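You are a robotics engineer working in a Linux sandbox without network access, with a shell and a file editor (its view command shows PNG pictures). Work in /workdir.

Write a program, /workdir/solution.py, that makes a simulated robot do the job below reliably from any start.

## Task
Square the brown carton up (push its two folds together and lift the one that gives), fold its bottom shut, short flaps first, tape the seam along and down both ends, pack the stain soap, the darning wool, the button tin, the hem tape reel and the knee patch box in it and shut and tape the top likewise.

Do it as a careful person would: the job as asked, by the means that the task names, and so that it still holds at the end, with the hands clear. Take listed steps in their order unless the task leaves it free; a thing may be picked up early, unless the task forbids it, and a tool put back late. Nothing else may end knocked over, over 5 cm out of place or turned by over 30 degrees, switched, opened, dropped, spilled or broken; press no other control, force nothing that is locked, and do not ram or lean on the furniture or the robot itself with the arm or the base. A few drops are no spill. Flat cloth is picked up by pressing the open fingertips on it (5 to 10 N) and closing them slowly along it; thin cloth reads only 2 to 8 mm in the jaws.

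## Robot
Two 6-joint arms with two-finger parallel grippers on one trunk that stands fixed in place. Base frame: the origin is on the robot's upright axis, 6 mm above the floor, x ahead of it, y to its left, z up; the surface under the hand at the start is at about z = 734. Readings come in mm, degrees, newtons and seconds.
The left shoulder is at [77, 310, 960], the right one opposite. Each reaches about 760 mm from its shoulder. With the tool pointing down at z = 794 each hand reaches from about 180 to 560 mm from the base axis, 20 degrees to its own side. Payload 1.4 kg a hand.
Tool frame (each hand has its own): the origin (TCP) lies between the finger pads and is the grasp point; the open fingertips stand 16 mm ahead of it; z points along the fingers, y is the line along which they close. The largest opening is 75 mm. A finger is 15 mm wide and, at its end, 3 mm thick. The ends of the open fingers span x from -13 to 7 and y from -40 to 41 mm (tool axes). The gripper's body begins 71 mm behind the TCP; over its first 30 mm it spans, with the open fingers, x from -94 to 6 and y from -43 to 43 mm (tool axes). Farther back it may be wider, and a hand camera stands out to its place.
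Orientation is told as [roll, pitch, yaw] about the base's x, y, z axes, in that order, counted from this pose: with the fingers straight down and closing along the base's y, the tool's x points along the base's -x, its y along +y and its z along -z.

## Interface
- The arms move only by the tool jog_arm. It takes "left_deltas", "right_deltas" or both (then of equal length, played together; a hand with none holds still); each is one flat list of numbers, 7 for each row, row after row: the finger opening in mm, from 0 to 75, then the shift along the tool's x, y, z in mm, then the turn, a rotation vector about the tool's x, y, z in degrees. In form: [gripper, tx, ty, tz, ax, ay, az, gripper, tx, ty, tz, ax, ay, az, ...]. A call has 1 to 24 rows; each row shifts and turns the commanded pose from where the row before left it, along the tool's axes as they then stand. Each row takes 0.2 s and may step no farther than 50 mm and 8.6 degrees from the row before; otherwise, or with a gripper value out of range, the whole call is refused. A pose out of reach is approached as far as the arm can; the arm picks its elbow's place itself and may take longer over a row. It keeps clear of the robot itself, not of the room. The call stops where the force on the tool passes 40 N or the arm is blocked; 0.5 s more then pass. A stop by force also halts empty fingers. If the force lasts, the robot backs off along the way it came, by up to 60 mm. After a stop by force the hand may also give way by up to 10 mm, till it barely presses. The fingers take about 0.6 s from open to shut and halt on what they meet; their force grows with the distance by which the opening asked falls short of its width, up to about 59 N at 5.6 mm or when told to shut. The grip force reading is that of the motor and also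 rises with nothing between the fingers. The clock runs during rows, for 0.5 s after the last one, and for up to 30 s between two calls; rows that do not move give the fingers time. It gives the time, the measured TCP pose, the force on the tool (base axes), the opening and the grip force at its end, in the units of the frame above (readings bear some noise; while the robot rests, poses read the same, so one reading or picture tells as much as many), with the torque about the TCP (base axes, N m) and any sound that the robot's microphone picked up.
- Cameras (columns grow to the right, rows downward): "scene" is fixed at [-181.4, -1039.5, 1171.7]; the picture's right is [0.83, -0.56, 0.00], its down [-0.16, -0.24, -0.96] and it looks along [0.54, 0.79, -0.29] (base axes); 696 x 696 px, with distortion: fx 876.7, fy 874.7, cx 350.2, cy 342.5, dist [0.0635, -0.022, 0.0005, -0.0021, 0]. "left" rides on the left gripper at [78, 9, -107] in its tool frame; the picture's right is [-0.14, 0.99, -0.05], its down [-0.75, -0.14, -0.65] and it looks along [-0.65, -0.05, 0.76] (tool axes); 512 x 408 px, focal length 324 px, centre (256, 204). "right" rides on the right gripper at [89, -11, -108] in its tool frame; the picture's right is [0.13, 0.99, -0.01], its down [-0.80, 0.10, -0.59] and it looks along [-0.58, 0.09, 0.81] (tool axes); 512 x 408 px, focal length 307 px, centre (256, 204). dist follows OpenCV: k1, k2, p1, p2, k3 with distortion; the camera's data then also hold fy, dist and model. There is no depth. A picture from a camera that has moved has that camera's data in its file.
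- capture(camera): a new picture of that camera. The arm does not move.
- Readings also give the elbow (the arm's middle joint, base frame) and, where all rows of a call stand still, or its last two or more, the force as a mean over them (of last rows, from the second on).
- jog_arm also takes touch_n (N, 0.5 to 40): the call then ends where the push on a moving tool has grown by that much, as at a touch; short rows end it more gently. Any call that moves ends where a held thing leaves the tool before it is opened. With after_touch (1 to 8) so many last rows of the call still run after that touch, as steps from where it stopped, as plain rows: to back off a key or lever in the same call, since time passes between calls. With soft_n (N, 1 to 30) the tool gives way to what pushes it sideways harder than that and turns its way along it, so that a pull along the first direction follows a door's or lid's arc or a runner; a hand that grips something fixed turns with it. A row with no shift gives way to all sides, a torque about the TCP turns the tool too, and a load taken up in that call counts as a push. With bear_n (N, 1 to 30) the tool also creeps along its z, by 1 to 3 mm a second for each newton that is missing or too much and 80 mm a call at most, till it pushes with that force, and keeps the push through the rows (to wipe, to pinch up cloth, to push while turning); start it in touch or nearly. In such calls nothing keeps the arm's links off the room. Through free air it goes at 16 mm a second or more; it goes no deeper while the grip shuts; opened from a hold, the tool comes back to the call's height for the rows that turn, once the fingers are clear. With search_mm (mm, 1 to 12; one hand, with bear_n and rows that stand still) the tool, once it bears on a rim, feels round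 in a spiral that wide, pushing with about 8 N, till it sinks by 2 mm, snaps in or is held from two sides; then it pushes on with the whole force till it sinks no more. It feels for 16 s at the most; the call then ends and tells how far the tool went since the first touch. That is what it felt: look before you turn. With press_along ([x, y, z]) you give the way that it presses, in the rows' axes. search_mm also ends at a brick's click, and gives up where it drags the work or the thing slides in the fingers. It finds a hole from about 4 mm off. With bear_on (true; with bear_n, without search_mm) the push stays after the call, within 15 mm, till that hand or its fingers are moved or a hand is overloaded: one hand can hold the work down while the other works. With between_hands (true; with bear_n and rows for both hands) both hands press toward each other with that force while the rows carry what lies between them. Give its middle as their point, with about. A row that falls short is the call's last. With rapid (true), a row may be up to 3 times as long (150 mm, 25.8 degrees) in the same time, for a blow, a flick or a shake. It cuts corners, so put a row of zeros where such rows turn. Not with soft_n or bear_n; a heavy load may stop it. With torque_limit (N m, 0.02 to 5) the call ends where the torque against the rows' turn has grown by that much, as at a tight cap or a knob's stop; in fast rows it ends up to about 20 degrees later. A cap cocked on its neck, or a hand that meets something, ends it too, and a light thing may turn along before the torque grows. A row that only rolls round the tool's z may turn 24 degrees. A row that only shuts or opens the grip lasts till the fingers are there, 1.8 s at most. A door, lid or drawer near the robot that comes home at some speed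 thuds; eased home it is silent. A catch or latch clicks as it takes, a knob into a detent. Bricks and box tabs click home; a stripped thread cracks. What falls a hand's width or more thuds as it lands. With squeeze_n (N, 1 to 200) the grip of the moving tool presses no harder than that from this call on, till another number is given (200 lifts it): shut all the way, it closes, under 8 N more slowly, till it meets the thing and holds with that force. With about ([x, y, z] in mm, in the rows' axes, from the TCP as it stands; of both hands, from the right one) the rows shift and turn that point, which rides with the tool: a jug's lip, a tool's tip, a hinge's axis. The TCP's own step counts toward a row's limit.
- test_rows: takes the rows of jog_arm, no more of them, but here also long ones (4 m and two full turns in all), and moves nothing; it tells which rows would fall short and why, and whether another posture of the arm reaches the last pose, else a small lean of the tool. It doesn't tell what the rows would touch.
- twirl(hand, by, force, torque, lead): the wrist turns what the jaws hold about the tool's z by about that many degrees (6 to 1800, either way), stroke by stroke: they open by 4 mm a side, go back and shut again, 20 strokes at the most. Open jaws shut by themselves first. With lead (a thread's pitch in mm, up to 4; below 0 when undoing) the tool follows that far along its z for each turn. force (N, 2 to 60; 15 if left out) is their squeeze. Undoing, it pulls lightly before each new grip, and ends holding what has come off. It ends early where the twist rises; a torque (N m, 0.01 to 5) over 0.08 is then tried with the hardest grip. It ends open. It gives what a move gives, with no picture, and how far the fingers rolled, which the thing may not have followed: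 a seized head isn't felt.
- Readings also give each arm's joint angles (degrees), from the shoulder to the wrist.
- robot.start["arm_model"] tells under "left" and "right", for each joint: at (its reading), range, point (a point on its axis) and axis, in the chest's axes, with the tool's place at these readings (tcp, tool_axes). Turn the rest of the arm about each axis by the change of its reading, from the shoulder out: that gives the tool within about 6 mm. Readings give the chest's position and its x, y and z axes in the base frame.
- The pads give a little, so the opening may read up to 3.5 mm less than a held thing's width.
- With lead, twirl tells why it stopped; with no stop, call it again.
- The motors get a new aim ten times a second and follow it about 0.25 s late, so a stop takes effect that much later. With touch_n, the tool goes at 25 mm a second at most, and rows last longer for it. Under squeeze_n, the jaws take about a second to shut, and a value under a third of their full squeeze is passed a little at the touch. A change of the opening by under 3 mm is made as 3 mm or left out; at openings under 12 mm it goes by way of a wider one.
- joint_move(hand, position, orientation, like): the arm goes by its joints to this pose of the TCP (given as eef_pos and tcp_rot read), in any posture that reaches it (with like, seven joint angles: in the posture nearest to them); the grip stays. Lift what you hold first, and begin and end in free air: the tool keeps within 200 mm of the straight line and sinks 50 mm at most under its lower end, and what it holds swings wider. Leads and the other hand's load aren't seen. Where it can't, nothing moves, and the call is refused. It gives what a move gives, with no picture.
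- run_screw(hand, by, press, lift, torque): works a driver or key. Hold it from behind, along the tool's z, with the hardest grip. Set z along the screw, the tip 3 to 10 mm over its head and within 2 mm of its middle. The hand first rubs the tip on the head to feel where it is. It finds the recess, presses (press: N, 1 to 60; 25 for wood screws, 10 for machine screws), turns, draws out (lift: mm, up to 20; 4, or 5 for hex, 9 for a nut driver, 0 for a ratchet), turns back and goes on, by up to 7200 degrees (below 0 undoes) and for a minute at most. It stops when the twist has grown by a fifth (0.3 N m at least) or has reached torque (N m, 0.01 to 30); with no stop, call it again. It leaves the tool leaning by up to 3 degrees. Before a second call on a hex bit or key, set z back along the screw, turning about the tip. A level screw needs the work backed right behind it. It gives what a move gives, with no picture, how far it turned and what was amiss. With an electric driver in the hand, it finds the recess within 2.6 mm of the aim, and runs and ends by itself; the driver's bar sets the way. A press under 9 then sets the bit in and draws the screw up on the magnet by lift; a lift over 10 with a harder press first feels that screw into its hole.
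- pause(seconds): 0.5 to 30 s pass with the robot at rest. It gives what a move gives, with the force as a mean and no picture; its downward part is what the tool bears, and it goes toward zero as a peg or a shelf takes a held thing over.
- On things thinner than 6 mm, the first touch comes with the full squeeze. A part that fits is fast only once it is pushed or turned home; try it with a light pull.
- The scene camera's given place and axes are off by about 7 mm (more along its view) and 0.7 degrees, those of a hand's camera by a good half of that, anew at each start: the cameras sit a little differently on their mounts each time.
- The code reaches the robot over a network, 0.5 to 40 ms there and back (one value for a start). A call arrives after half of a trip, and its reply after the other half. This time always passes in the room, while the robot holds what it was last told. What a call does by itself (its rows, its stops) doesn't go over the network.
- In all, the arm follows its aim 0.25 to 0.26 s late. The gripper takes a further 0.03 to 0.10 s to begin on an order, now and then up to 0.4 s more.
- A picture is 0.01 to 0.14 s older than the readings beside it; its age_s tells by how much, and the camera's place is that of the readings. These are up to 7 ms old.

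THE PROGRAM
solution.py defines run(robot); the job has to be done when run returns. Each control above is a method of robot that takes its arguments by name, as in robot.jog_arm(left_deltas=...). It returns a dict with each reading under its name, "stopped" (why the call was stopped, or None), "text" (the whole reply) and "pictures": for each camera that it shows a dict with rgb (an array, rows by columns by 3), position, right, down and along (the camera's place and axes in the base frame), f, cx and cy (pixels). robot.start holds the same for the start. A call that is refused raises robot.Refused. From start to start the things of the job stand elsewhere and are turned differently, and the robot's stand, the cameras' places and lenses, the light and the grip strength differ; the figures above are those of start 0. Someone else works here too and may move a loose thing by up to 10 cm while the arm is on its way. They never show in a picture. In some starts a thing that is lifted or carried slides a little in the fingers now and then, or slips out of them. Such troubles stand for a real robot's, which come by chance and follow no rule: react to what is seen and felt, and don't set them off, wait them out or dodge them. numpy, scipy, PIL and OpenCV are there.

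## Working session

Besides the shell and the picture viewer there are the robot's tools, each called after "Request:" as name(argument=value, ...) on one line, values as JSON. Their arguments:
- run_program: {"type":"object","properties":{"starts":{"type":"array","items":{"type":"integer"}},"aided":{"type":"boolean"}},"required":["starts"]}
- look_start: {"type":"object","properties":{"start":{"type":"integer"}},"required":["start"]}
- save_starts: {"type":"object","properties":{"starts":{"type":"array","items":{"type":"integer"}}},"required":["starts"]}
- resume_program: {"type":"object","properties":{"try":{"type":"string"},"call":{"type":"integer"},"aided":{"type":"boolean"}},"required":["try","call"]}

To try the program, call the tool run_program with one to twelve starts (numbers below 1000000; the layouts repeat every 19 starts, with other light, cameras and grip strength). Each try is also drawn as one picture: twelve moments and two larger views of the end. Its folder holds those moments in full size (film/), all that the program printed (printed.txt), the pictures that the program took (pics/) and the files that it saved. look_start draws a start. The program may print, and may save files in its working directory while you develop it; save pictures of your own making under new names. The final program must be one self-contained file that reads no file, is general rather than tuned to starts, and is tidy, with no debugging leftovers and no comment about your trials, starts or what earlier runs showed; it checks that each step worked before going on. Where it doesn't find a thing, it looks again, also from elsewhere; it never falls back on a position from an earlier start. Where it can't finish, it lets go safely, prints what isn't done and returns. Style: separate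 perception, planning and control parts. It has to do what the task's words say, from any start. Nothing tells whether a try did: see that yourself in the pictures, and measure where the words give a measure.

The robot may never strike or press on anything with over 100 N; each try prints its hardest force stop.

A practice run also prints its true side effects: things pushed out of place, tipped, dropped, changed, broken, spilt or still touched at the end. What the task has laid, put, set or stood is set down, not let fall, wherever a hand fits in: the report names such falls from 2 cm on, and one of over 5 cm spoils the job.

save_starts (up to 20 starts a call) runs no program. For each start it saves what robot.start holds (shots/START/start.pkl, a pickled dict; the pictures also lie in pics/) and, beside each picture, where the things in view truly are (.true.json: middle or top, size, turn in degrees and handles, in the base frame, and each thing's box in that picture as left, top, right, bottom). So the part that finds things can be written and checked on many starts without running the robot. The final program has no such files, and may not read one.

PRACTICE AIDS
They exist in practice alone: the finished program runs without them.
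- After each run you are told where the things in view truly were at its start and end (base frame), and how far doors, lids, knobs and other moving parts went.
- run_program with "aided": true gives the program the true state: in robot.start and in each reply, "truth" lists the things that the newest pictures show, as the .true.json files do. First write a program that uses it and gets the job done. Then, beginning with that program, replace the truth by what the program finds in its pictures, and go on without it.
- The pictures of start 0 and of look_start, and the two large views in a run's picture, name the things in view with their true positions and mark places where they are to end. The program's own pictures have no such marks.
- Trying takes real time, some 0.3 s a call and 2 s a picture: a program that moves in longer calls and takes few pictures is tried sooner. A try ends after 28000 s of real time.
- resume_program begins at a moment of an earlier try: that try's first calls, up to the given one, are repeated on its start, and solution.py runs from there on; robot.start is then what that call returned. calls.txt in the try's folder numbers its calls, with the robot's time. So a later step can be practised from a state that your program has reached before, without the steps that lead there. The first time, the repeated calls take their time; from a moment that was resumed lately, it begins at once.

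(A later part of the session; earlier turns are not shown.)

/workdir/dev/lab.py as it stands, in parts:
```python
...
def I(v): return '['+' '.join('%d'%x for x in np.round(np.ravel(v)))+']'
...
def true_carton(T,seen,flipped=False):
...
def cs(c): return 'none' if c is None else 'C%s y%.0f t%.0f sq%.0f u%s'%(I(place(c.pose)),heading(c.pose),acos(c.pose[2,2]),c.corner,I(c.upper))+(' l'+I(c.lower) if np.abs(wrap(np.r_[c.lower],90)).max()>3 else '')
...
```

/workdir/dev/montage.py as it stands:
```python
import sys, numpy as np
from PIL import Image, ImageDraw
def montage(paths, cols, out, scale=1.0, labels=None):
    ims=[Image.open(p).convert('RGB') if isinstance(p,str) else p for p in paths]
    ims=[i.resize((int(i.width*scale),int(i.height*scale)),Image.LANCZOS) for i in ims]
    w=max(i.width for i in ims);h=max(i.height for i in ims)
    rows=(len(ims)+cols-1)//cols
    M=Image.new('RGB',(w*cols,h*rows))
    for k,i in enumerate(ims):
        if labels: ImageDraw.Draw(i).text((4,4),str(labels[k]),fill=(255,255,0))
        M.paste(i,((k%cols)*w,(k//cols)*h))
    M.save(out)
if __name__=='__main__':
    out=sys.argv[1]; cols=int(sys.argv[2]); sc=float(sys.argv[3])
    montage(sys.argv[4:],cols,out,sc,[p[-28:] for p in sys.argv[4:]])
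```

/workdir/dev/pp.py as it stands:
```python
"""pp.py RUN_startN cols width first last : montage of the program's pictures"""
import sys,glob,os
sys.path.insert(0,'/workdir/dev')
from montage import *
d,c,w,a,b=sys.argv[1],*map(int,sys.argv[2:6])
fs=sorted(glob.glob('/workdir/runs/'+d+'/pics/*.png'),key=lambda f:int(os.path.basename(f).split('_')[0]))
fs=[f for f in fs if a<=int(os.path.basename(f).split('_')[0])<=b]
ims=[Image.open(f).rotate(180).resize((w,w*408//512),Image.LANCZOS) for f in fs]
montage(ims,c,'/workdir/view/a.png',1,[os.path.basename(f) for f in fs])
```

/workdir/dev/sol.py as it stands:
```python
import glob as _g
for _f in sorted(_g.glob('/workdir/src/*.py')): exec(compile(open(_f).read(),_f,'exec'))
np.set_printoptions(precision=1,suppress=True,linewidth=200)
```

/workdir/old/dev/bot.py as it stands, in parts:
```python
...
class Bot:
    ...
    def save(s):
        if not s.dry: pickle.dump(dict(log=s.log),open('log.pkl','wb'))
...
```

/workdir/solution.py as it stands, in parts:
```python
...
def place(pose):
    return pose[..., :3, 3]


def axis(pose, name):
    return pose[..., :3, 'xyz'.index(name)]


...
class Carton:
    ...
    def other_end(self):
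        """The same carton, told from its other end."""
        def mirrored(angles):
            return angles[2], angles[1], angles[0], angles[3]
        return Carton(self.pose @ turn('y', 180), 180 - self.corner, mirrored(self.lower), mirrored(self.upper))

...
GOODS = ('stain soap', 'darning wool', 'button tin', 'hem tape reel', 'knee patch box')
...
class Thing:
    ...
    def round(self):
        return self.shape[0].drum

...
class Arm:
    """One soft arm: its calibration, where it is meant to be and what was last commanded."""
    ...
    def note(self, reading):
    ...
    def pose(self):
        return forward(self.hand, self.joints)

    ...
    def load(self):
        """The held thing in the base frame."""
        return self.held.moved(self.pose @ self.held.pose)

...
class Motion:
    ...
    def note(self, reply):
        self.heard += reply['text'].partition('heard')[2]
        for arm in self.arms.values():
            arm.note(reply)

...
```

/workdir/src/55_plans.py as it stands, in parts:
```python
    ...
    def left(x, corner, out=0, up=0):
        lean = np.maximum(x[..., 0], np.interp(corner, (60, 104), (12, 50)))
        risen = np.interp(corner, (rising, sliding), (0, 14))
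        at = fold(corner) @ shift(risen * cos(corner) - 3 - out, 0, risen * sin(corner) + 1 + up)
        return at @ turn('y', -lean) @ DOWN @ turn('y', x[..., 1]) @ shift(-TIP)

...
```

```bash
cd /workdir && cat src/70_control.py src/50_paths.py
```

```text
# ============================================================== control: arms

def told_pose(picture):
    return frame(picture['position'], picture['along'], picture['right'])


class Arm:
    """One soft arm: its calibration, where it is meant to be and what was last commanded."""

    def __init__(self, hand, reading):
        self.hand = hand
        SHOULDER[hand], ZERO[hand] = MOUNTED[hand], np.zeros(6)
        self.sag = np.zeros(6)          # lag of the joints that is left over in free air
        self.opening = 75.0
        self.push = np.zeros(3)         # force that the tool is to exert at its working point
        self.point = TIP
        self.held = None                # the thing that it carries, in the tool frame
        self.weight = 0.0
        self.pinching = False
        self.note(reading)
        self.restart(self.read_pose)
        self.told_mount = self.mount = inv(self.read_pose) @ told_pose(reading['pictures'][hand])

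    def note(self, reading):
        side = 1 if self.hand == 'right' else -1
        q = reading[f'{self.hand}_joint angles']
        self.read = vec(side * q[0], q[1], q[3] - 90, q[4], side * (90 - q[5]), side * q[6])
        roll, pitch, yaw = reading[f'{self.hand}_tcp_rot']
        self.read_pose = (shift(reading[f'{self.hand}_eef_pos']) @ turn('z', yaw) @ turn('y', pitch)
                          @ turn('x', roll) @ turn('y', 180))
        self.gap = reading[f'{self.hand}_opening']
        self.told = dict(position=place(self.read_pose).tolist(), orientation=[roll, pitch, yaw], like=list(q))

    @property
    def lag(self):
        return told_joints(self.hand, self.command) - self.read

    @property
    def joints(self):
        return true_joints(self.hand, self.read, self.lag)

    @property
    def pose(self):
        return forward(self.hand, self.joints)

    @property
    def force(self):
        """Force exerted at the working point, from the joints' lag."""
        poses = chain(self.hand, self.read)
        doubt = FRICTION + DRAG * np.abs(gravity(poses))
        per_newton = levers(poses, apply(poses[6], self.point)) / (STIFFNESS * doubt)[:, None]
        return np.linalg.lstsq(per_newton, (self.lag - self.slack - self.sag) / doubt, rcond=None)[0]

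    @property
    def emptied(self):
        """Whether the fingers have shut where the held thing was."""
        return self.held is not None and self.gap < self.held.width - 8

    @property
    def load(self):
        """The held thing in the base frame."""
        return self.held.moved(self.pose @ self.held.pose)

    @property
    def tip(self):
        return apply(self.pose, self.point)

    @property
    def miss(self):
        """What the working point lacks of its aim."""
        return apply(self.aim, self.point) - self.tip

    def spring(self, way):
        """The force that moves the working point this way against the arm's softness."""
        lever = levers(chain(self.hand, self.joints), self.tip)
        return np.linalg.solve(lever.T @ (lever * np.radians(1000) / STIFFNESS[:, None]), way)

    def balls(self, opening):
        own = hand_balls(self.hand, opening)
        return own if self.held is None else np.r_[own, self.held.balls()]

    def correct(self, errors):
        q = inverse(self.hand, self.aim)
        SHOULDER[self.hand], ZERO[self.hand] = MOUNTED[self.hand] + shoulder_error(errors), errors[:6]
        self.aim, self.mount = forward(self.hand, q), remount(self.mount, errors)

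    def learn_sag(self):
        if self.held is None and not self.push.any():
            self.sag = self.sag + .1 * np.clip(self.lag - self.slack - self.sag, -.5, .5)

    def row(self, aim, opening, push):
        """The row that brings the tool to aim, leading it by friction, load and the wanted push."""
        q = inverse(self.hand, aim)
        poses = chain(self.hand, q)
        torque = levers(poses, apply(aim, self.point)) @ push
        if self.held is not None:
            torque += levers(poses, place(aim @ self.held.pose)) @ Z * self.weight
        friction = FRICTION + DRAG * np.abs(gravity(poses) - torque)
        self.slack = np.clip(self.slack + 3 * (q - inverse(self.hand, self.aim)), -friction, friction)
        lead = self.slack + self.sag + torque / STIFFNESS
        motors = 2 * q - true_joints(self.hand, q, lead) + lead
        command = told_tool(self.hand, np.clip(motors, LOWEST + .5, HIGHEST - .5))
        step = inv(self.command) @ command
        step = between(np.eye(4), step, 1 / max(1, norm(place(step)) / 49, norm(rotvec_of(step)) / 8.4))
        self.aim, self.opening, self.push, self.command = aim, opening, push, self.command @ step
        return [float(x) for x in (opening, *place(step), *rotvec_of(step))]

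    def restart_aim(self):
        """Take the place where the tool is for its aim."""
        self.aim, self.push = self.pose, at_most(self.force, 10)

    def restart(self, command):
        self.command, self.slack, self.push = command, np.zeros(6), np.zeros(3)
        self.aim = self.pose


Move = namedtuple('Move', 'poses opening push', defaults=(None, None, None))


class Motion:
    """Plays tool paths on the robot."""

    def __init__(self, robot):
        self.robot = robot
        self.arms = {hand: Arm(hand, robot.start) for hand in HANDS}
        self.heard = ''
        for hand in HANDS:
            self.restart(hand)

    def restart(self, hand):
        """Rows count from a command that cannot be read, so set it to the pose in which the arm stands."""
        arm = self.arms[hand]
        command = arm.read_pose
        with suppress(self.robot.Refused):
            self.note(self.robot.joint_move(hand=hand, **arm.told))
        arm.restart(command)

    def note(self, reply):
        self.heard += reply['text'].partition('heard')[2]
        for arm in self.arms.values():
            arm.note(reply)

    def wait(self, seconds):
        self.note(self.robot.pause(seconds=seconds))

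    def play(self, moves, pace=10, rows=1, rest=0, **options):
        """Lead each hand through its Move's poses, pace mm a row, in at least so many rows a stretch."""
        tracks = {}
        stretches = max(1 if m.poses is None else len(np.reshape(m.poses, (-1, 4, 4))) for m in moves.values())
        for hand, move in moves.items():
            arm = self.arms[hand]
            now = (arm.aim, arm.opening, arm.push)
            goals = [old if new is None else new for old, new in zip(now, move)]
            tracks[hand] = [np.concatenate([[old], np.broadcast_to(new, (stretches, *np.shape(old)))])
                            for old, new in zip(now, goals)]
        steps = []
        for k in range(stretches):
            changes = [inv(poses[k]) @ poses[k + 1] for poses, _, _ in tracks.values()]
            count = int(np.ceil(max(rows, *(max(norm(place(c)) / pace, norm(rotvec_of(c)) / min(pace / 3, 5.5))
                                            for c in changes))))
            for s in np.arange(1, count + 1) / count:
                steps.append({hand: (between(poses[k], poses[k + 1], s), (1 - s) * gaps[k] + s * gaps[k + 1],
                                     (1 - s) * pushes[k] + s * pushes[k + 1])
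                              for hand, (poses, gaps, pushes) in tracks.items()})
        for hand in moves:
            if joint_room(inverse(hand, np.array([step[hand][0] for step in steps]))).min() < -2:
                raise Trouble(f'the {hand} arm cannot reach')
        steps += steps[-1:] * rest
        for first in range(0, len(steps), 24):
            self.send({hand: [x for step in steps[first:first + 24] for x in self.arms[hand].row(*step[hand])]
                       for hand in moves}, options)

    def send(self, rows, options):
        try:
            reply = self.robot.jog_arm(**options, **{f'{hand}_deltas': rows[hand] for hand in rows})
            self.note(reply)
        except self.robot.Refused as refusal:
            reply = dict(stopped=refusal, text='')
        short = [self.arms[hand] for hand in rows if 'out of reach' in reply['text']]
        if reply['stopped'] or any(norm(arm.miss) > 22 for arm in short):
            for hand in HANDS:
                self.restart(hand)
            raise Trouble(f"a move was cut short ({reply['stopped'] or 'out of reach'})")
        for arm in short:
            wanted = arm.aim, arm.push
            self.restart(arm.hand)
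            arm.aim, arm.push = wanted
        if any(arm.emptied for arm in self.arms.values()):
            raise Trouble('a thing slipped out of the fingers')

    def other_arm(self, hand):
        other = self.arms[OTHER[hand]]
        return arm_balls(other.hand, other.joints, other.balls(other.gap))

    def view(self, hand):
        arm = self.arms[hand]
        picture = self.robot.capture(camera=hand)['pictures'][hand]
        q = true_joints(hand, told_joints(hand, told_pose(picture) @ inv(arm.told_mount)), arm.lag)
        return View(hand, np.uint8(picture['rgb']), picture['f'], vec(picture['cx'], picture['cy']) - .5,
                    q, arm.mount, arm.gap, forward(hand, q) @ arm.mount, self.other_arm(hand))

    def travel(self, space, goal, opening=None):
        """Go through free air to a tool pose; the fingers spread only once they are well on their way."""
        hand, arm = space.hand, self.arms[space.hand]
        pace = 20 if arm.held else 32
        corners = free_path(space, inverse(hand, arm.aim), inverse(hand, goal))
        way = []
        for a, b in zip(corners, corners[1:]):
            fine = forward(hand, np.linspace(a, b, 11))
            changes = inv(fine[:-1]) @ fine[1:]
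            count = int(10.5 * max(norm(place(changes)).max(), 6 * norm(rotvec_of(changes)).max()) / pace) + 4
            speed = np.minimum(np.minimum(np.arange(count), np.arange(count)[::-1]) + 1, 4)
            way += [a + s * (b - a) for s in np.cumsum(speed) / speed.sum()]
        if opening is not None:
            opening = np.minimum(opening, np.interp(np.linspace(0, 1, len(way)), (.4, .8), (arm.opening, 75)))
        self.play({hand: Move(forward(hand, np.array(way)), opening)}, pace=40, rest=1)
        arm.learn_sag()
# ============================================================== planning: free paths

@dataclass
class Space:
    """What one arm has to keep clear of."""
    hand: str
    carried: np.ndarray
    floor: float
    blocks: list
    other: tuple = None

    def besides(self, blocks):
        return replace(self, blocks=self.blocks + blocks)

    def clearance(self, q):
        centres, radii = arm_balls(self.hand, q, self.carried)
        gap = np.minimum(centres[..., 2] - self.floor, block_distance(centres, BODY + self.blocks))
        if self.other is not None:
            there, size = self.other
            squares = (centres**2).sum(-1)[..., None] + (there**2).sum(-1)[..., None, :]
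            apart = np.sqrt(np.abs(squares - 2 * centres @ np.swapaxes(there, -1, -2))) - size
            gap = np.minimum(gap, apart.min(-1) - 30)
        wrist_ahead = 264 * sin(q[..., 1]) + 252 * cos(q[..., 1] + q[..., 2] - 14) + 74 * cos(q[..., 1:4].sum(-1))
        return np.minimum((gap - radii).min(-1), wrist_ahead - 40)

    def ease(self, tools, enough=15):
        """The lesser of the joints' room (degrees) and the clearance (mm) at each tool pose."""
        q = inverse(self.hand, tools)
        return np.minimum(np.minimum(joint_room(q) - 3, self.clearance(q)), enough)

    def least(self, *tools, enough=12):
        """For each trial, along the first axis, the least ease of all its poses."""
        return np.min([self.ease(poses, enough).reshape(len(poses), -1).min(1) for poses in tools], 0)


def free_path(space, start, goal, wanted=25):
    """Joint angles at the corners of a clear path, by two growing trees."""
    reach = vec(8, 8, 7, 5, 4, 3)
    ends = space.clearance(np.array([start, goal])) - 2

    def clear(a, b):
        q = np.linspace(a, b, int(norm((b - a) * reach) / 10) + 2)
        need = np.minimum(ends[0] + .12 * norm((q - start) * reach), ends[1] + .12 * norm((q - goal) * reach))
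        return (space.clearance(q) >= np.minimum(need, wanted)).all()

    def straighten(path):
        kept, k = [path[0]], 0
        while k < len(path) - 1:
            k = next((j for j in range(len(path) - 1, k + 1, -1) if clear(path[k], path[j])), k + 1)
            kept.append(path[k])
        return kept

    if clear(start, goal):
        return [start, goal]
    rng = np.random.default_rng(0)
    trees = ([[start]], [[goal]])
    for k in range(600):
        target = start + rng.random() * (goal - start) + rng.normal(size=6) * min(8 + k / 4, 45)
        target = np.clip(target, LOWEST + 6, HIGHEST - 6)
        branch = min(trees[k % 2], key=lambda b: norm((b[-1] - target) * reach))
        step = target - branch[-1]
        new = branch[-1] + step * min(1, rng.uniform(40, 200) / norm(step * reach))
        if not clear(branch[-1], new):
            continue
        trees[k % 2].append(branch + [new])
        facing = min(trees[1 - k % 2], key=lambda b: norm((b[-1] - new) * reach))
        if clear(new, facing[-1]):
            path = straighten(branch + [new] + facing[::-1])
            path = [q for a, b in zip(path, path[1:]) for q in np.linspace(a, b, 4, endpoint=False)] + path[-1:]
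            return straighten(path[::-1])[::1 if k % 2 else -1]
    if wanted > 10:
        return free_path(space, start, goal, wanted / 2)
    raise Trouble(f'the {space.hand} arm has no clear way')
```

```bash
cd /workdir && ls shots | wc -l; cat > /tmp/m.py <<'E'
import pickle,glob,numpy as np,sys
sys.path.insert(0,'/workdir')
import solution as S
for f in sorted(glob.glob('shots/*/start.pkl'),key=lambda f:int(f.split('/')[1])):
    r=pickle.load(open(f,'rb'))
    out=[]
    for h in S.HANDS:
        a=S.Arm(h,r); out+= [*S.place(a.mount).round(0), *S.axis(a.mount,'z').round(2)]
    print(f.split('/')[1],*out)
E
python3 /tmp/m.py
```

```text
27
0 78.0 9.0 -108.0 -0.64 -0.05 0.76 89.0 -10.0 -108.0 -0.58 0.08 0.81
1 85.0 11.0 -108.0 -0.62 -0.09 0.78 80.0 -10.0 -109.0 -0.61 0.01 0.79
2 79.0 14.0 -107.0 -0.64 -0.08 0.77 79.0 -4.0 -104.0 -0.55 0.07 0.83
3 85.0 3.0 -106.0 -0.57 -0.07 0.82 79.0 -8.0 -104.0 -0.66 0.0 0.75
4 78.0 12.0 -108.0 -0.64 -0.04 0.77 77.0 -8.0 -103.0 -0.62 0.0 0.79
5 78.0 14.0 -107.0 -0.61 -0.11 0.79 79.0 -9.0 -109.0 -0.53 0.12 0.84
6 77.0 8.0 -106.0 -0.54 -0.02 0.84 86.0 -4.0 -108.0 -0.65 0.03 0.76
7 88.0 2.0 -108.0 -0.65 -0.12 0.75 79.0 -11.0 -107.0 -0.6 0.07 0.8
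8 83.0 8.0 -109.0 -0.65 -0.06 0.75 86.0 -9.0 -107.0 -0.64 0.03 0.76
9 80.0 14.0 -109.0 -0.54 -0.09 0.84 78.0 -2.0 -106.0 -0.67 0.0 0.75
10 80.0 14.0 -105.0 -0.67 -0.11 0.73 83.0 -12.0 -108.0 -0.59 0.11 0.8
11 88.0 8.0 -107.0 -0.64 -0.1 0.76 80.0 -5.0 -109.0 -0.64 0.09 0.76
12 84.0 5.0 -104.0 -0.65 -0.03 0.76 84.0 -10.0 -106.0 -0.56 0.01 0.83
13 77.0 2.0 -104.0 -0.66 0.01 0.75 85.0 -1.0 -107.0 -0.66 0.09 0.75
14 81.0 5.0 -108.0 -0.6 -0.03 0.8 81.0 -3.0 -104.0 -0.67 0.04 0.74
15 79.0 14.0 -108.0 -0.61 -0.09 0.78 79.0 -9.0 -107.0 -0.64 -0.0 0.76
16 84.0 11.0 -107.0 -0.67 -0.0 0.74 84.0 -3.0 -107.0 -0.67 0.01 0.74
17 78.0 13.0 -106.0 -0.55 -0.01 0.84 84.0 -11.0 -104.0 -0.64 0.12 0.76
18 84.0 6.0 -107.0 -0.58 -0.03 0.82 82.0 -1.0 -108.0 -0.66 0.05 0.75
22 81.0 2.0 -107.0 -0.59 -0.11 0.8 78.0 -4.0 -107.0 -0.66 0.02 0.75
25 83.0 5.0 -105.0 -0.65 -0.11 0.75 78.0 -12.0 -109.0 -0.66 0.08 0.75
44 74.0 9.0 -100.0 -0.62 -0.03 0.78 85.0 -9.0 -105.0 -0.63 -0.0 0.78
63 87.0 4.0 -107.0 -0.67 -0.11 0.74 77.0 0.0 -104.0 -0.64 0.1 0.76
1000 87.0 13.0 -109.0 -0.54 -0.02 0.84 82.0 -4.0 -106.0 -0.56 0.07 0.83
1001 81.0 5.0 -104.0 -0.55 -0.12 0.83 83.0 -12.0 -105.0 -0.59 0.06 0.8
5003 78.0 12.0 -108.0 -0.58 -0.1 0.81 82.0 -6.0 -105.0 -0.66 0.11 0.74
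77777 80.0 5.0 -106.0 -0.68 -0.03 0.74 80.0 -1.0 -106.0 -0.55 0.0 0.83
```

Request:
save_starts(starts=[153,150,157])

```text
shots/153: start.pkl, pics/000_scene.true.json, pics/000_right.true.json, pics/000_left.true.json
shots/150: start.pkl, pics/000_scene.true.json, pics/000_right.true.json, pics/000_left.true.json
shots/157: start.pkl, pics/000_scene.true.json, pics/000_right.true.json, pics/000_left.true.json
```

```bash
cd /workdir && python3 /tmp/m.py | grep -E '^15[037]'; cat dev/lab.py; cat dev/use; cat dev/peek.py
```

```text
150 86.0 7.0 -110.0 -0.57 -0.04 0.82 86.0 -13.0 -109.0 -0.64 0.1 0.76
153 85.0 13.0 -106.0 -0.58 -0.05 0.81 78.0 -4.0 -107.0 -0.64 0.04 0.77
157 79.0 3.0 -108.0 -0.6 -0.09 0.79 78.0 -2.0 -105.0 -0.63 0.11 0.77
"""dev harness: truth-backed finders, logs, dumps, marks for resuming, dry runs"""
import glob,sys,os,pickle,json,time,traceback,copy
import sol
from sol import *
def I(v): return '['+' '.join('%d'%x for x in np.round(np.ravel(v)))+']'
WALLS=('right','back','left','front')
TRUE={GUN:'red tape gun',TRAY:'goods board'}
def true_carton(T,seen,flipped=False):
    g=lambda n:seen.get(n,{}).get('now',0)
    th=[T[n]['now'] if n!='back wall' else 180-T[n]['now'] for n in('right wall','left wall','back wall') if n in T] or [g('right wall')]
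    c=Carton(np.eye(4),float(np.mean(th)),tuple(g(w+' bottom flap') for w in WALLS),tuple(g(w+' top flap') for w in WALLS));A=[];B=[]
    for k,w in enumerate(WALLS):
        n='brown carton' if k==3 else w+' wall'
        if n in T: A.append(place(c.wall(k)));B.append(T[n]['centre'])
        for lo,e in enumerate((' bottom flap',' top flap')):
            if w+e in T: A+=[place(c.flap(k,None,lo)),place(c.flap_block(k,None,lo).pose)];B+=[T[w+e]['pivot'],T[w+e]['centre']]
    if len(A)<4: return None if T is seen else true_carton(seen,seen,flipped)
    A,B=np.array(A),np.array(B);R=spin(Rotation.align_vectors(B-B.mean(0),A-A.mean(0))[0].as_rotvec(degrees=True));c=replace(c,pose=shift(B.mean(0))@R@shift(-A.mean(0)))
    return c.other_end() if flipped else c
def half_turned(c):
    r=lambda a:(a[2],a[3],a[0],a[1]);return Carton(c.pose@turn('z',180),c.corner,r(c.upper),r(c.lower))
def like(c,g):
    if c is None: return None
    return max((c,half_turned(c),c.other_end(),half_turned(c.other_end())),key=lambda o:np.trace((inv(g.pose)@o.pose)[:3,:3])-np.abs(np.r_[o.lower]-g.lower).sum()/60)
def true_thing(T,name,guess=None):
    t=T.get(TRUE.get(name,name))
    if t is None: return None
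    yaw=t['yaw']+(90 if t['size'][1]>t['size'][0]+5 else 0)
    if guess is None or t['tilt']<2: 
        if guess is not None and name!=GUN: yaw=heading(guess.pose)+wrap(yaw-heading(guess.pose),180)*(not SHAPES[name][0].drum)
        return Thing(name,shift(t['centre'])@turn('z',yaw))
    G=guess.pose
    if name!=GUN: return Thing(name,shift(t['centre']-place(G))@G)
    from scipy.optimize import least_squares
    def res(x):
        P=G@shift(x[:3])@spin(x[3:]);return np.r_[place(P)-t['centre'],apply(P,HANDLE)-t['handles'][0],wrap(heading(P)-t['yaw'])*norm(P[:2,0]),acos(P[2,2])-t['tilt'],x[3:]*.02]
    x=least_squares(res,np.zeros(6)).x;return Thing(name,G@shift(x[:3])@spin(x[3:]))
def cs(c): return 'none' if c is None else 'C%s y%.0f t%.0f sq%.0f u%s'%(I(place(c.pose)),heading(c.pose),acos(c.pose[2,2]),c.corner,I(c.upper))+(' l'+I(c.lower) if np.abs(wrap(np.r_[c.lower],90)).max()>3 else '')
def ts(t): return 'none' if t is None else '%s y%.0f'%(I(place(t.pose)),heading(t.pose))
class Spy:
    def __init__(s,robot,P): s.rb=robot;s.start=robot.start;s.r=dict(robot.start);s.n=0;s.Refused=getattr(robot,'Refused',KeyError);s.seen={};s.T={};s.P=P;s.up(s.r)
    def up(s,r):
        if 'truth' in r: s.T={t['name'].replace('brown carton ',''):t for t in r['truth']};s.seen.update(s.T)
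    def __getattr__(s,name):
        def f(**k):
            r=getattr(s.rb,name)(**k);s.n+=1;s.r.update(r);s.up(r)
            ex=[l for l in r['text'].split('\n') if l and not l.startswith(('time','left_','right_','chest','left joints allow','right joints allow','taken','stops so far'))]
            if ex: s.P('  #',s.n,ex)
            return r
        return f
class Stop(BaseException): pass
FINDERS=('find_scene','find_carton','find_thing','find_held','still_there')
def run(robot,real=(),resume=None,until=None,calls=10**6,snap=True,first=None,last=None):
    dry=isinstance(robot,Dry);f=robot.out if dry else open('log.txt','w');t0=time.time()
    lagf=None if dry else open('lag.txt','w')
    def P(*a): print(*a,file=f,flush=True)
    spy=Spy(robot,P);aided='truth' in robot.start;state=dict(step=0);real=FINDERS if real=='all' else real
    def say(*a):
        P('!!',*a)
        if not dry: print(spy.n,*a)
    sol.print=say
    if not dry and robot.start.get('time',9)>1:
        S=robot.start
        def far(p):
            A=pickle.load(open(p,'rb'))['bench']['arms'];return sum(norm(place(A[h].read_pose)-S[h+'_eef_pos']) if h+'_eef_pos' in S else norm(place(A[h].read_pose@A[h].told_mount)-S['pictures'][h]['position']) if h in S['pictures'] else 0 for h in HANDS)
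        resume=min(glob.glob('/workdir/runs/%s*/s_*.pkl'%(resume or '')),key=far);P('resumed',resume,far(resume))
        st=pickle.load(open(resume,'rb'));bench=Bench.__new__(Bench);bench.__dict__.update(st['bench'],robot=spy,at_work=(),wary=True);spy.n=st['n'];spy.seen={**st['seen'],**spy.seen};state=st['state']
        for h,a in bench.arms.items():
            if 'cal' in st: SHOULDER[h],ZERO[h]=st['cal'][0][h],st['cal'][1][h]
            else: ZERO[h],a.sag=a.zero,np.zeros(6)
    else: bench=Bench(spy)
    def tc(g=None):
        g=g or (bench.scene and bench.scene.carton)
        if dry and g: return replace(g,taped=g.shut)
        c=true_carton(spy.T,spy.seen) if aided and not dry else None
        return like(c,g) if g else c
    def t_scene(views):
        if dry: return robot.scene
        things={n:true_thing(spy.seen,n) for n in SHAPES}
        return Scene(float(spy.seen['brown carton']['foot_top_z'][0]),true_carton(spy.seen,spy.seen),things) if all(things.values()) else None
    def t_thing(views,scene,g,*a): return g if dry else true_thing(spy.seen,g.name,g)
    def t_still(views,scene,body,*a):
        t=tc() if isinstance(body,Carton) else t_thing(views,scene,body);return t
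    truth=dict(find_scene=t_scene,find_carton=lambda v,s,g,*a:tc(g[0]),find_thing=t_thing,find_held=lambda v,g:t_thing(v,0,g),still_there=t_still)
    def finder(name):
        own=ORIG.get(name)
        def g(*a):
            t=truth[name](*a) if aided else None;c0=time.process_time()
            for v in a[0]: v.__dict__.pop('edges',0)
            if not dry: pickle.dump((a,t),open('d_%04d_%s.pkl'%(spy.n,name),'wb'))
            r=own(*a) if name in real else t
            sh=lambda x:cs(x) if isinstance(x,Carton) else ts(x) if isinstance(x,Thing) else '%.1f %s %s'%(x.floor,cs(x.carton),[ts(q) for q in x.things.values()]) if isinstance(x,Scene) else x
            P(spy.n,'==',name,sh(r),*(['(%.1fs)'%(time.process_time()-c0)] if name in real else []),*(['\n      true',sh(t)] if name in real and aided else []),*(['was',ts(a[1])] if name=='find_held' else []));return r
        return g
    for name in FINDERS: setattr(sol,name,finder(name))
    def cal(views):
        if dry: return {h:robot.rng.normal(size=15)*USUAL_ERRORS*(robot.k>18) for h in HANDS}
        pickle.dump(views,open('d_%04d_calibrate.pkl'%spy.n,'wb'));e=ORIG['calibrate'](views);P('cal',e);return e
    sol.calibrate=cal
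    def take_(b,thing,pick):
        if dry: robot.width[pick.hand]=thing.width
        return ORIG['take'](b,thing,pick)
    sol.take=take_
    def mark(tag):
        P('MARK',spy.n,tag,'sim %.0f real %.0f'%(spy.r.get('time',0),time.time()-t0))
        if not dry: pickle.dump(dict(bench={k:v for k,v in bench.__dict__.items() if k!='robot' and not callable(v)},n=spy.n,seen=spy.seen,state=state,cal=(dict(SHOULDER),dict(ZERO))),open('s_%04d.pkl'%spy.n,'wb'))
        else: pickle.dump(bench.scene,open('/workdir/view/dry/%s_%d.pkl'%(robot.k,spy.n),'wb'))
        if spy.n>calls or until and (until==tag or until=='%d%s'%(state['step'],tag)): raise Stop
    def play(moves,**k):
        fr=sys._getframe(1)
        while fr.f_code.co_name in('move','push','hold','travel'): fr=fr.f_back
        try: Motion.play(bench,moves,**k)
        finally:
            o=[spy.n,'%s:%d'%(fr.f_code.co_name[:8],fr.f_lineno)]
            if aided and not dry and bench.scene:
                c=cs(tc((bench.scene.doubts+[None])[0]))
                if c!=state.get('c'): o.append(c)
                state['c']=c
            for h in moves:
                a=bench.arms[h]
                if not dry: print(spy.n,int(h=='right'),int(fr.f_code.co_name in('go','park')),a.weight,*np.round(np.r_[a.read,a.lag,a.slack,a.push],3),file=lagf,flush=True)
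                o+=[h[0].upper()+I(a.tip)]+(['q'+I(inverse(h,a.aim))] if dry else ['m'+I(a.miss),'F'+I(a.force),'g%.0f'%a.gap])
                if a.held and aided and not dry:
                    g=a.held.moved(a.pose@a.held.pose);t=true_thing(spy.T,g.name,g)
                    if t: o.append('held'+I(place(t.pose)-place(g.pose)))
            P(*o)
    bench.play=play
    def attempt(act,*d): mark(act.__name__);return Bench.attempt(bench,act,*d)
    bench.attempt=attempt
    def pack_(b,name): mark(name);return ORIG['pack'](b,name)
    sol.pack=pack_
    def stepper(k,fn):
        def g(b): state['step']=k;mark('step');fn(b)
        return g
    sol.STEPS=[(w,stepper(k,fn)) for k,(w,fn) in enumerate(ORIG['STEPS'])][state['step']:];sol.Bench=lambda r:bench
    try:
        if first: exec(open('/workdir/dev/'+first).read() if first.endswith('.py') else first,dict(vars(sol),b=bench,bench=bench,Stop=Stop,P=P,spy=spy,mark=mark,I=I))
        sol.run(spy)
        if last: exec(open('/workdir/dev/'+last).read(),dict(vars(sol),b=bench,P=P))
    except Stop: P('stopped')
    except Exception: P(traceback.format_exc());print(traceback.format_exc()[-600:])
    sol.Bench=Bench;P('END',spy.n,'sim %.0f real %.0f cpu %.0f'%(spy.r.get('time',0),time.time()-t0,time.process_time()))
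ORIG=dict(vars(sol))
def why(space,tools):
    """which limit binds at each pose"""
    for T in np.reshape(tools,(-1,4,4)):
        q=inverse(space.hand,T);c,r=arm_balls(space.hand,q,space.carried);B=BODY+space.blocks;D=np.array([(block_distance(c,[b])-r).reshape(-1,len(r)).min(0) for b in B]);i,j=np.unravel_index(D.argmin(),D.shape)
        print(space.hand[0],I(place(T)),'q',I(q),'room %.0f floor %.0f block %.0f (#%d %s ball %s) all %.0f'%(joint_room(q),(c[:,2]-r).min()-space.floor,D.min(),i,B[i].paint,I(space.carried[j]) if j<len(space.carried) else j-len(space.carried),space.clearance(q)))
def verbose():
    def settle(score,spread,start,what,at_least=-6,**k):
        x,best=best_of(score,spread,np.array(start,float),**k);print(what,x,'%.1f'%best);e=Space.ease
        def ease(s,t,enough=15): why(s,t);return e(s,t,enough)
        Space.ease=ease;score(x[None]);Space.ease=e;return x
    sol.settle=settle
class Dry:
    def __init__(s,k,out):
        s.out=out;s.k=k;s.rng=np.random.default_rng(k);k%=19;s.start=pickle.load(open(f'/workdir/shots/{k}/start.pkl','rb'));T={}
        for c in['scene','left','right']:
            for t in json.load(open(f'/workdir/shots/{k}/pics/000_{c}.true.json'))['things']: T.setdefault(t['name'].replace('brown carton ',''),t)
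        fs=[g for g in glob.glob('/workdir/runs/*/d_*_find_scene.pkl') if int(g.split('start')[1].split('/')[0])%19==k];fs=[t for t in(pickle.load(open(g,'rb'))[1] for g in fs[:3]) if t]
        if fs: s.scene=Scene(fs[0].floor,fs[0].carton,fs[0].things)
        else:
            c=true_carton(T,T);z=round(c.left_fold[2,3]);th={n:true_thing(T,n) for n in SHAPES};p=np.mean([T[n]['centre'] for n in GOODS if n in T],0);g=apply(c.left_fold,(530,0,29));print('missing',[n for n in th if not th[n]],file=out)
            th[GUN]=th[GUN] or Thing(GUN,shift(np.clip(g[0]-40,400,510),*g[1:])@turn('z',-15));th[TRAY]=th[TRAY] or Thing(TRAY,shift(*p[:2],z+3))
            s.scene=Scene(z,c,{n:t or Thing(n,shift(p+(0,120,0))) for n,t in th.items()})
        s.start['truth']=list(T.values());s.a={h:Arm(h,s.start) for h in HANDS};s.c={h:s.a[h].command for h in HANDS};s.r=dict(s.start);s.width=dict(left=3,right=3)
    def reply(s,**k):
        fr=sys._getframe(1)
        while fr and fr.f_code.co_name!='roll_along': fr=fr.f_back
        r=s.r;r.update(text='taken heard snap' if fr and fr.f_locals['roll'] in CUTTING[2:] else 'taken',stopped=None,pictures={});r['time']+=.5+.2*max(len(k.get(h+'_deltas',[])) for h in HANDS)/7
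        for h in HANDS:
            for d in np.reshape(k.get(h+'_deltas',[]),(-1,7)):
                assert 0<=d[0]<=75 and np.isfinite(d).all(),d
                s.c[h]=T=s.c[h]@shift(d[1:4])@spin(d[4:]);a=told_joints(h,T);g=1 if h=='right' else -1
                if d[0]>r[h+'_opening']+1 and r[h+'_opening']==s.width[h]: s.width[h]=3
                r[h+'_opening']=max(d[0],s.width[h])
                r[h+'_eef_pos']=list(place(T));r[h+'_tcp_rot']=list(Rotation.from_matrix((T@turn('y',180))[:3,:3]).as_euler('xyz',degrees=True));r[h+'_joint angles']=[g*a[0],a[1],0,a[2]+90,a[3],90-g*a[4],g*a[5]]
            C=s.c[h]@s.a[h].told_mount;r['pictures'][h]=dict(s.start['pictures'][h],position=place(C),along=axis(C,'z'),right=axis(C,'x'))
        return r
    jog_arm=pause=capture=joint_move=reply
if __name__=='__main__':
    os.makedirs('/workdir/view/dry',exist_ok=True);row=Arm.row;sol.FRICTION=sol.FRICTION*1e-3;sol.DRAG=sol.DRAG*0
    def free(s,aim,opening,push): s.weight=0;return row(s,aim,opening,0*push)
    Arm.row=free
    for k in sys.argv[1:]:
        t=time.time();fn='/workdir/view/dry/%s.txt'%k;run(Dry(int(k),open(fn,'w')));L=open(fn).read().split('\n');bad=[l[3:] for l in L if l.startswith('!!')]
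        print(k,L[-2],'%.0fs'%(time.time()-t),[b[-70:] for b in dict.fromkeys(bad)],flush=True)
#!/bin/bash
# dev/use "until='3step', real='all'"   (resume state is found by the hands' places)
printf "import sys; sys.path.insert(0,'/workdir/dev')\nimport lab\ndef run(robot): lab.run(robot,%s)\n" "$1" > /workdir/solution.py
from lab import *
def run(robot):
    S=robot.start;T={t['name'].replace('brown carton ',''):t for t in S['truth']}
    for cam in ('scene','left'):
        r=robot.capture(camera=cam);T.update({t['name'].replace('brown carton ',''):t for t in r['truth']})
    c=true_carton(T,T);c=c if c.pose[2,2]>0 else c.other_end()
    a=Arm.__new__(Arm);a.hand='right';a.note(S)
    g=true_thing(T,GUN,Thing(GUN,a.read_pose@inv(GUN_GRIP)));P=inv(c.lid)@g.pose
    print(cs(c),'roller',I(apply(P,ROLLER)),'lean %.0f'%atan2(-P[0,0],-P[2,0]),'axle',np.round(P[:3,2],2),'F',S['right_wrist_force'],'heard',S['text'].partition('heard')[2][:20])
```

```bash
cd /workdir && cat > dev/peek2.py <<'E'
from lab import *
def run(robot):
    S=robot.start;T={t['name'].replace('brown carton ',''):t for t in S['truth']}
    for cam in ('scene','left','right'):
        r=robot.capture(camera=cam);T.update({t['name'].replace('brown carton ',''):t for t in r['truth']})
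    c=true_carton(T,T);c=c if c.pose[2,2]>0 else c.other_end()
    a=Arm.__new__(Arm);a.hand='right';a.note(S)
    print(cs(c),'tool',I(place(a.read_pose)),np.round(a.read_pose[:3,:3],2),'F',S['right_wrist_force'],a.gap,a.read)
    print({n:T[n]['centre'] for n in GOODS if n in T})
    pickle.dump((c,a.read_pose,T),open('peek.pkl','wb'))
E
printf "import sys; sys.path.insert(0,'/workdir/dev')\nfrom peek2 import run\n" > solution.py
```

```text
(no output)
```

Request:
resume_program(try="087_start153", call=507, aided=true)

```text
start 153: the program ran to its end; ended at 1079 s after 3 calls; force stops 0; side effects: parcel wool is still touched; picture: runs/089_start153/film.png
truly, at the start (base frame, mm): stain soap middle [466.0, 32.0, 755.0], turned -96.0 degrees; brown carton inside top [409.0, -153.0, 814.0], turned -117.0 degrees; darning wool middle [561.0, 55.0, 761.0], turned 8.0 degrees; button tin middle [335.0, 49.0, 755.0], turned 97.0 degrees; hem tape reel middle [454.0, 135.0, 755.0], turned -34.0 degrees; knee patch box middle [373.0, 132.0, 752.0], turned -39.0 degrees; brown carton back bottom flap middle [302.0, -267.0, 746.0], turned to 0.0 degrees (shut 90.0, open 0.0); brown carton back wall middle [381.0, -307.0, 746.0], turned to 178.0 degrees (shut 90.0, open 0.0); brown carton front bottom flap middle [370.0, -133.0, 737.0], turned to 0.0 degrees (shut 90.0, open 0.0); brown carton right bottom flap middle [290.0, -300.0, 740.0], turned to -0.0 degrees (shut 90.0, open 0.0); brown carton left bottom flap middle [389.0, -104.0, 744.0], turned to 0.0 degrees (shut 90.0, open 0.0); brown carton right wall middle [365.0, -339.0, 740.0], turned to 2.0 degrees (shut 90.0, open 0.0); brown carton left wall middle [465.0, -142.0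, 744.0], turned to 2.0 degrees (shut 90.0, open 0.0); goods board middle [457.0, 82.0, 738.0], turned -94.0 degrees; brown carton back top flap middle [460.0, -348.0, 746.0], turned to 0.0 degrees (shut 90.0, open 0.0); brown carton right top flap middle [441.0, -377.0, 740.0], turned to -0.0 degrees (shut 90.0, open 0.0)
truly, at the end (base frame, mm): brown carton middle [498.0, -220.0, 788.0], turned -85.0 degrees; stain soap middle [455.0, -223.0, 755.0], turned 4.0 degrees; darning wool middle [394.0, -181.0, 772.0], turned 7.0 degrees; button tin middle [335.0, 49.0, 755.0], turned 97.0 degrees; hem tape reel middle [454.0, 135.0, 755.0], turned -34.0 degrees; knee patch box middle [373.0, 132.0, 752.0], turned -39.0 degrees; brown carton left bottom flap middle [417.0, -156.0, 741.0], turned to 90.0 degrees (shut 90.0, open 0.0); brown carton left wall middle [412.0, -118.0, 788.0], turned to 87.4 degrees (shut 90.0, open 0.0); brown carton back bottom flap middle [384.0, -236.0, 737.0], turned to 90.3 degrees (shut 90.0, open 0.0); brown carton back wall middle [346.0, -239.0, 788.0], turned to 92.6 degrees (shut 90.0, open 0.0); brown carton front bottom flap middle [460.0, -223.0, 737.0], turned to 90.2 degrees (shut 90.0, open 0.0); brown carton left top flap middle [408.0, -85.0, 853.0], turned to -61.3 degrees (shut 90.0, open 0.0); brown carton back top flap middle [346.0, -239.0, 877.0], turned to -0.1 degrees (shut 90.0, open 0.0); brown carton right bottom flap middle [427.0, -303.0, 741.0], turned to 90.0 degrees (shut 90.0, open 0.0); brown carton front top flap middle [498.0, -220.0, 877.0], turned to 0.4 degrees (shut 90.0, open 0.0); brown carton right wall middle [432.0, -341.0, 788.0], turned to 87.4 degrees (shut 90.0, open 0.0)
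truly, parts that move: brown carton back bottom flap turns from 90 (shut) to 0 (open) degrees: 0 at the start, -13.1 to 90.4 on the way, 90.3 at the end; brown carton back wall turns from 90 (shut) to 0 (open) degrees: 178 at the start, 45 to 178 on the way, 92.6 at the end; brown carton front bottom flap turns from 90 (shut) to 0 (open) degrees: 0 at the start, -3.9 to 90.4 on the way, 90.2 at the end; brown carton right bottom flap turns from 90 (shut) to 0 (open) degrees: -0 at the start, -0 to 153 on the way, 90 at the end; brown carton left bottom flap turns from 90 (shut) to 0 (open) degrees: 0 at the start, -3 to 155.2 on the way, 90 at the end; brown carton right wall turns from 90 (shut) to 0 (open) degrees: 2 at the start, 2 to 135 on the way, 87.4 at the end; brown carton left wall turns from 90 (shut) to 0 (open) degrees: 2 at the start, 2 to 135 on the way, 87.4 at the end; brown carton back top flap turns from 90 (shut) to 0 (open) degrees: 0 at the start, -0.1 to 6.4 on the way, -0.1 at the end
C[422 -229 788] y95 t0 sq93 u[-61 0 0 0] tool [394 -183 777] [[-0.1  1.  -0.1]
 [ 1.   0.1  0.1]
 [ 0.1 -0.1 -1. ]] F [0.2, 0.5, 5.2] 48.4 [ 9.2 34.1 21.2 37.3  6.4 92.3]
{'stain soap': [455.0, -223.0, 755.0], 'darning wool': [394.0, -181.0, 772.0], 'button tin': [335.0, 49.0, 755.0], 'hem tape reel': [454.0, 135.0, 755.0], 'knee patch box': [373.0, 132.0, 752.0]}
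```

```bash
cd /workdir && ls runs/089_start153/pics runs/089_start153/film; python3 -c "
from PIL import Image
import glob
f=sorted(glob.glob('runs/089_start153/pics/*scene.png'))[-1];g=sorted(glob.glob('runs/089_start153/pics/*left.png'))[-1]
a=Image.open(f).crop((150,100,500,480)).resize((875,950),Image.LANCZOS);b=Image.open(g).rotate(180)
m=Image.new('RGB',(875+512,950));m.paste(a,(0,0));m.paste(b,(875,0));m.save('view/a.png')"
```

```text
runs/089_start153/film:
00_0s.png
01_42s.png
02_71s.png
03_112s.png
04_190s.png
05_273s.png
06_346s.png
07_482s.png
08_677s.png
09_883s.png
10_984s.png
11_1079s.png

runs/089_start153/pics:
561_scene.json
561_scene.png
562_left.json
562_left.png
563_right.json
563_right.png
```

View /workdir/view/a.png

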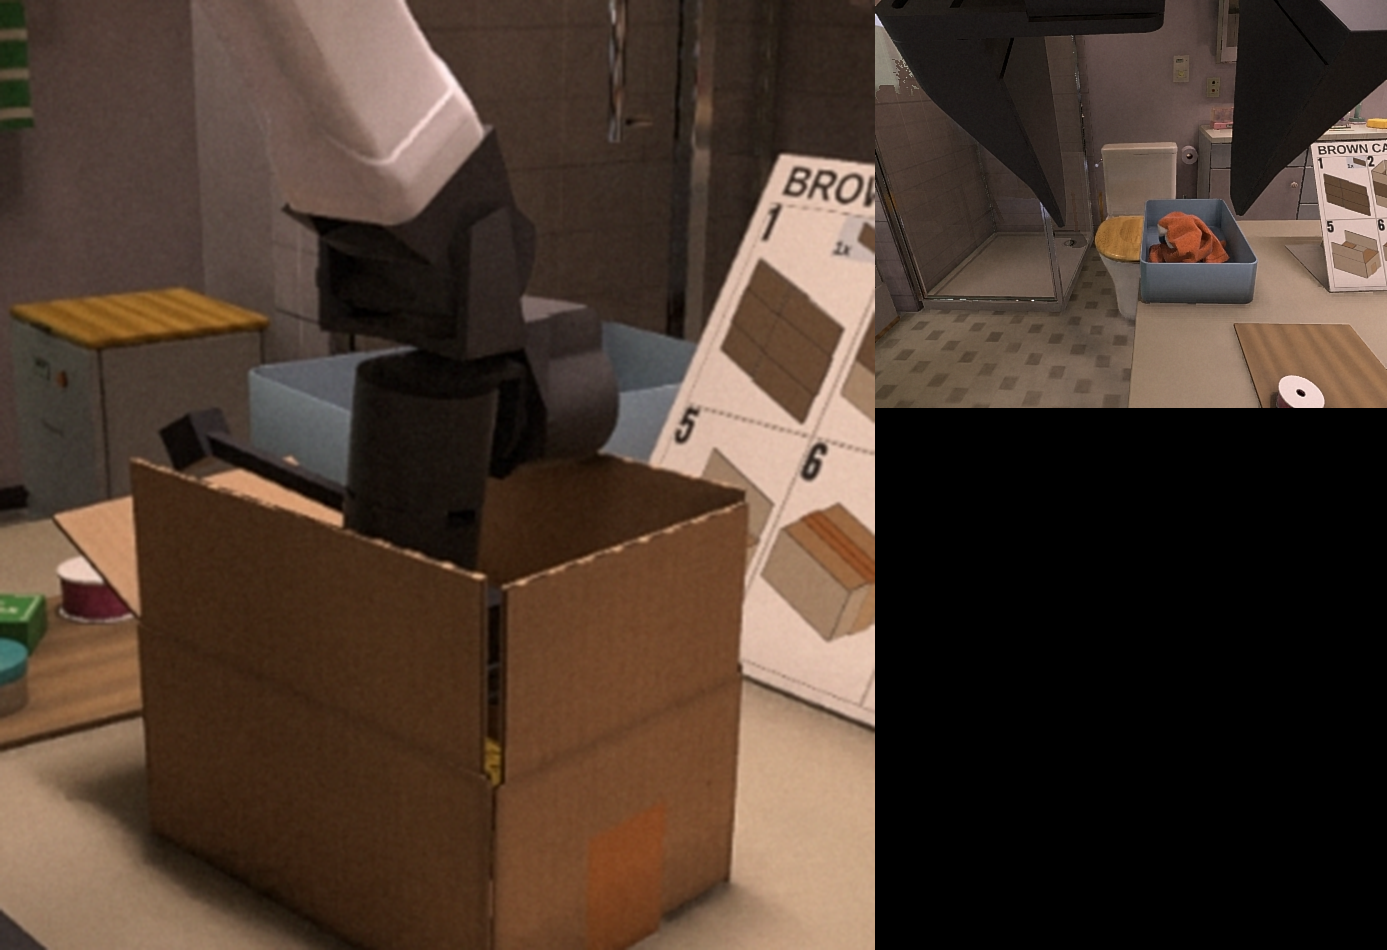

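```bash
cd /workdir && python3 dev/pp.py 087_start153 3 512 502 567; cd runs/087_start153/pics; for f in 488_right 503_right 515_right 539_left 543_right 554_right 567_right; do echo $f; cat $f.json; echo; done
```

```text
488_right
{"position": [471.0, 9.6, 960.8], "right": [-0.4438, -0.8962, 0.0001], "down": [-0.7861, 0.3893, 0.48], "along": [-0.4302, 0.213, -0.8773], "f": 337.0, "cx": 256.0, "cy": 204.0, "age_s": 0.039}
503_right
{"position": [401.3, -123.3, 1072.4], "right": [0.9396, 0.229, 0.2542], "down": [0.0506, -0.828, 0.5585], "along": [0.3383, -0.5119, -0.7896], "f": 337.0, "cx": 256.0, "cy": 204.0, "age_s": 0.046}
515_right
{"position": [425.4, -183.8, 1057.2], "right": [-0.884, -0.4605, -0.0814], "down": [-0.4674, 0.8752, 0.1248], "along": [0.0137, 0.1484, -0.9888], "f": 337.0, "cx": 256.0, "cy": 204.0, "age_s": 0.025}
539_left
{"position": [296.4, 127.6, 1037.9], "right": [0.91, 0.2342, 0.3422], "down": [0.0585, -0.8895, 0.4532], "along": [0.4105, -0.3923, -0.8231], "f": 313.0, "cx": 256.0, "cy": 204.0, "age_s": 0.027}
543_right
{"position": [388.5, 99.7, 985.7], "right": [0.8288, 0.559, 0.0213], "down": [0.4525, -0.6924, 0.5621], "along": [0.329, -0.4562, -0.8269], "f": 337.0, "cx": 256.0, "cy": 204.0, "age_s": 0.025}
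554_right
{"position": [384.2, -126.3, 1089.3], "right": [0.9735, 0.2257, -0.0347], "down": [0.2073, -0.8102, 0.5484], "along": [0.0957, -0.541, -0.8355], "f": 337.0, "cx": 256.0, "cy": 204.0, "age_s": 0.027}
567_right
{"position": [327.0, -189.4, 1057.4], "right": [-0.9362, -0.2849, -0.2058], "down": [-0.314, 0.941, 0.1256], "along": [0.158, 0.1822, -0.9705], "f": 337.0, "cx": 256.0, "cy": 204.0, "age_s": 0.023}
```

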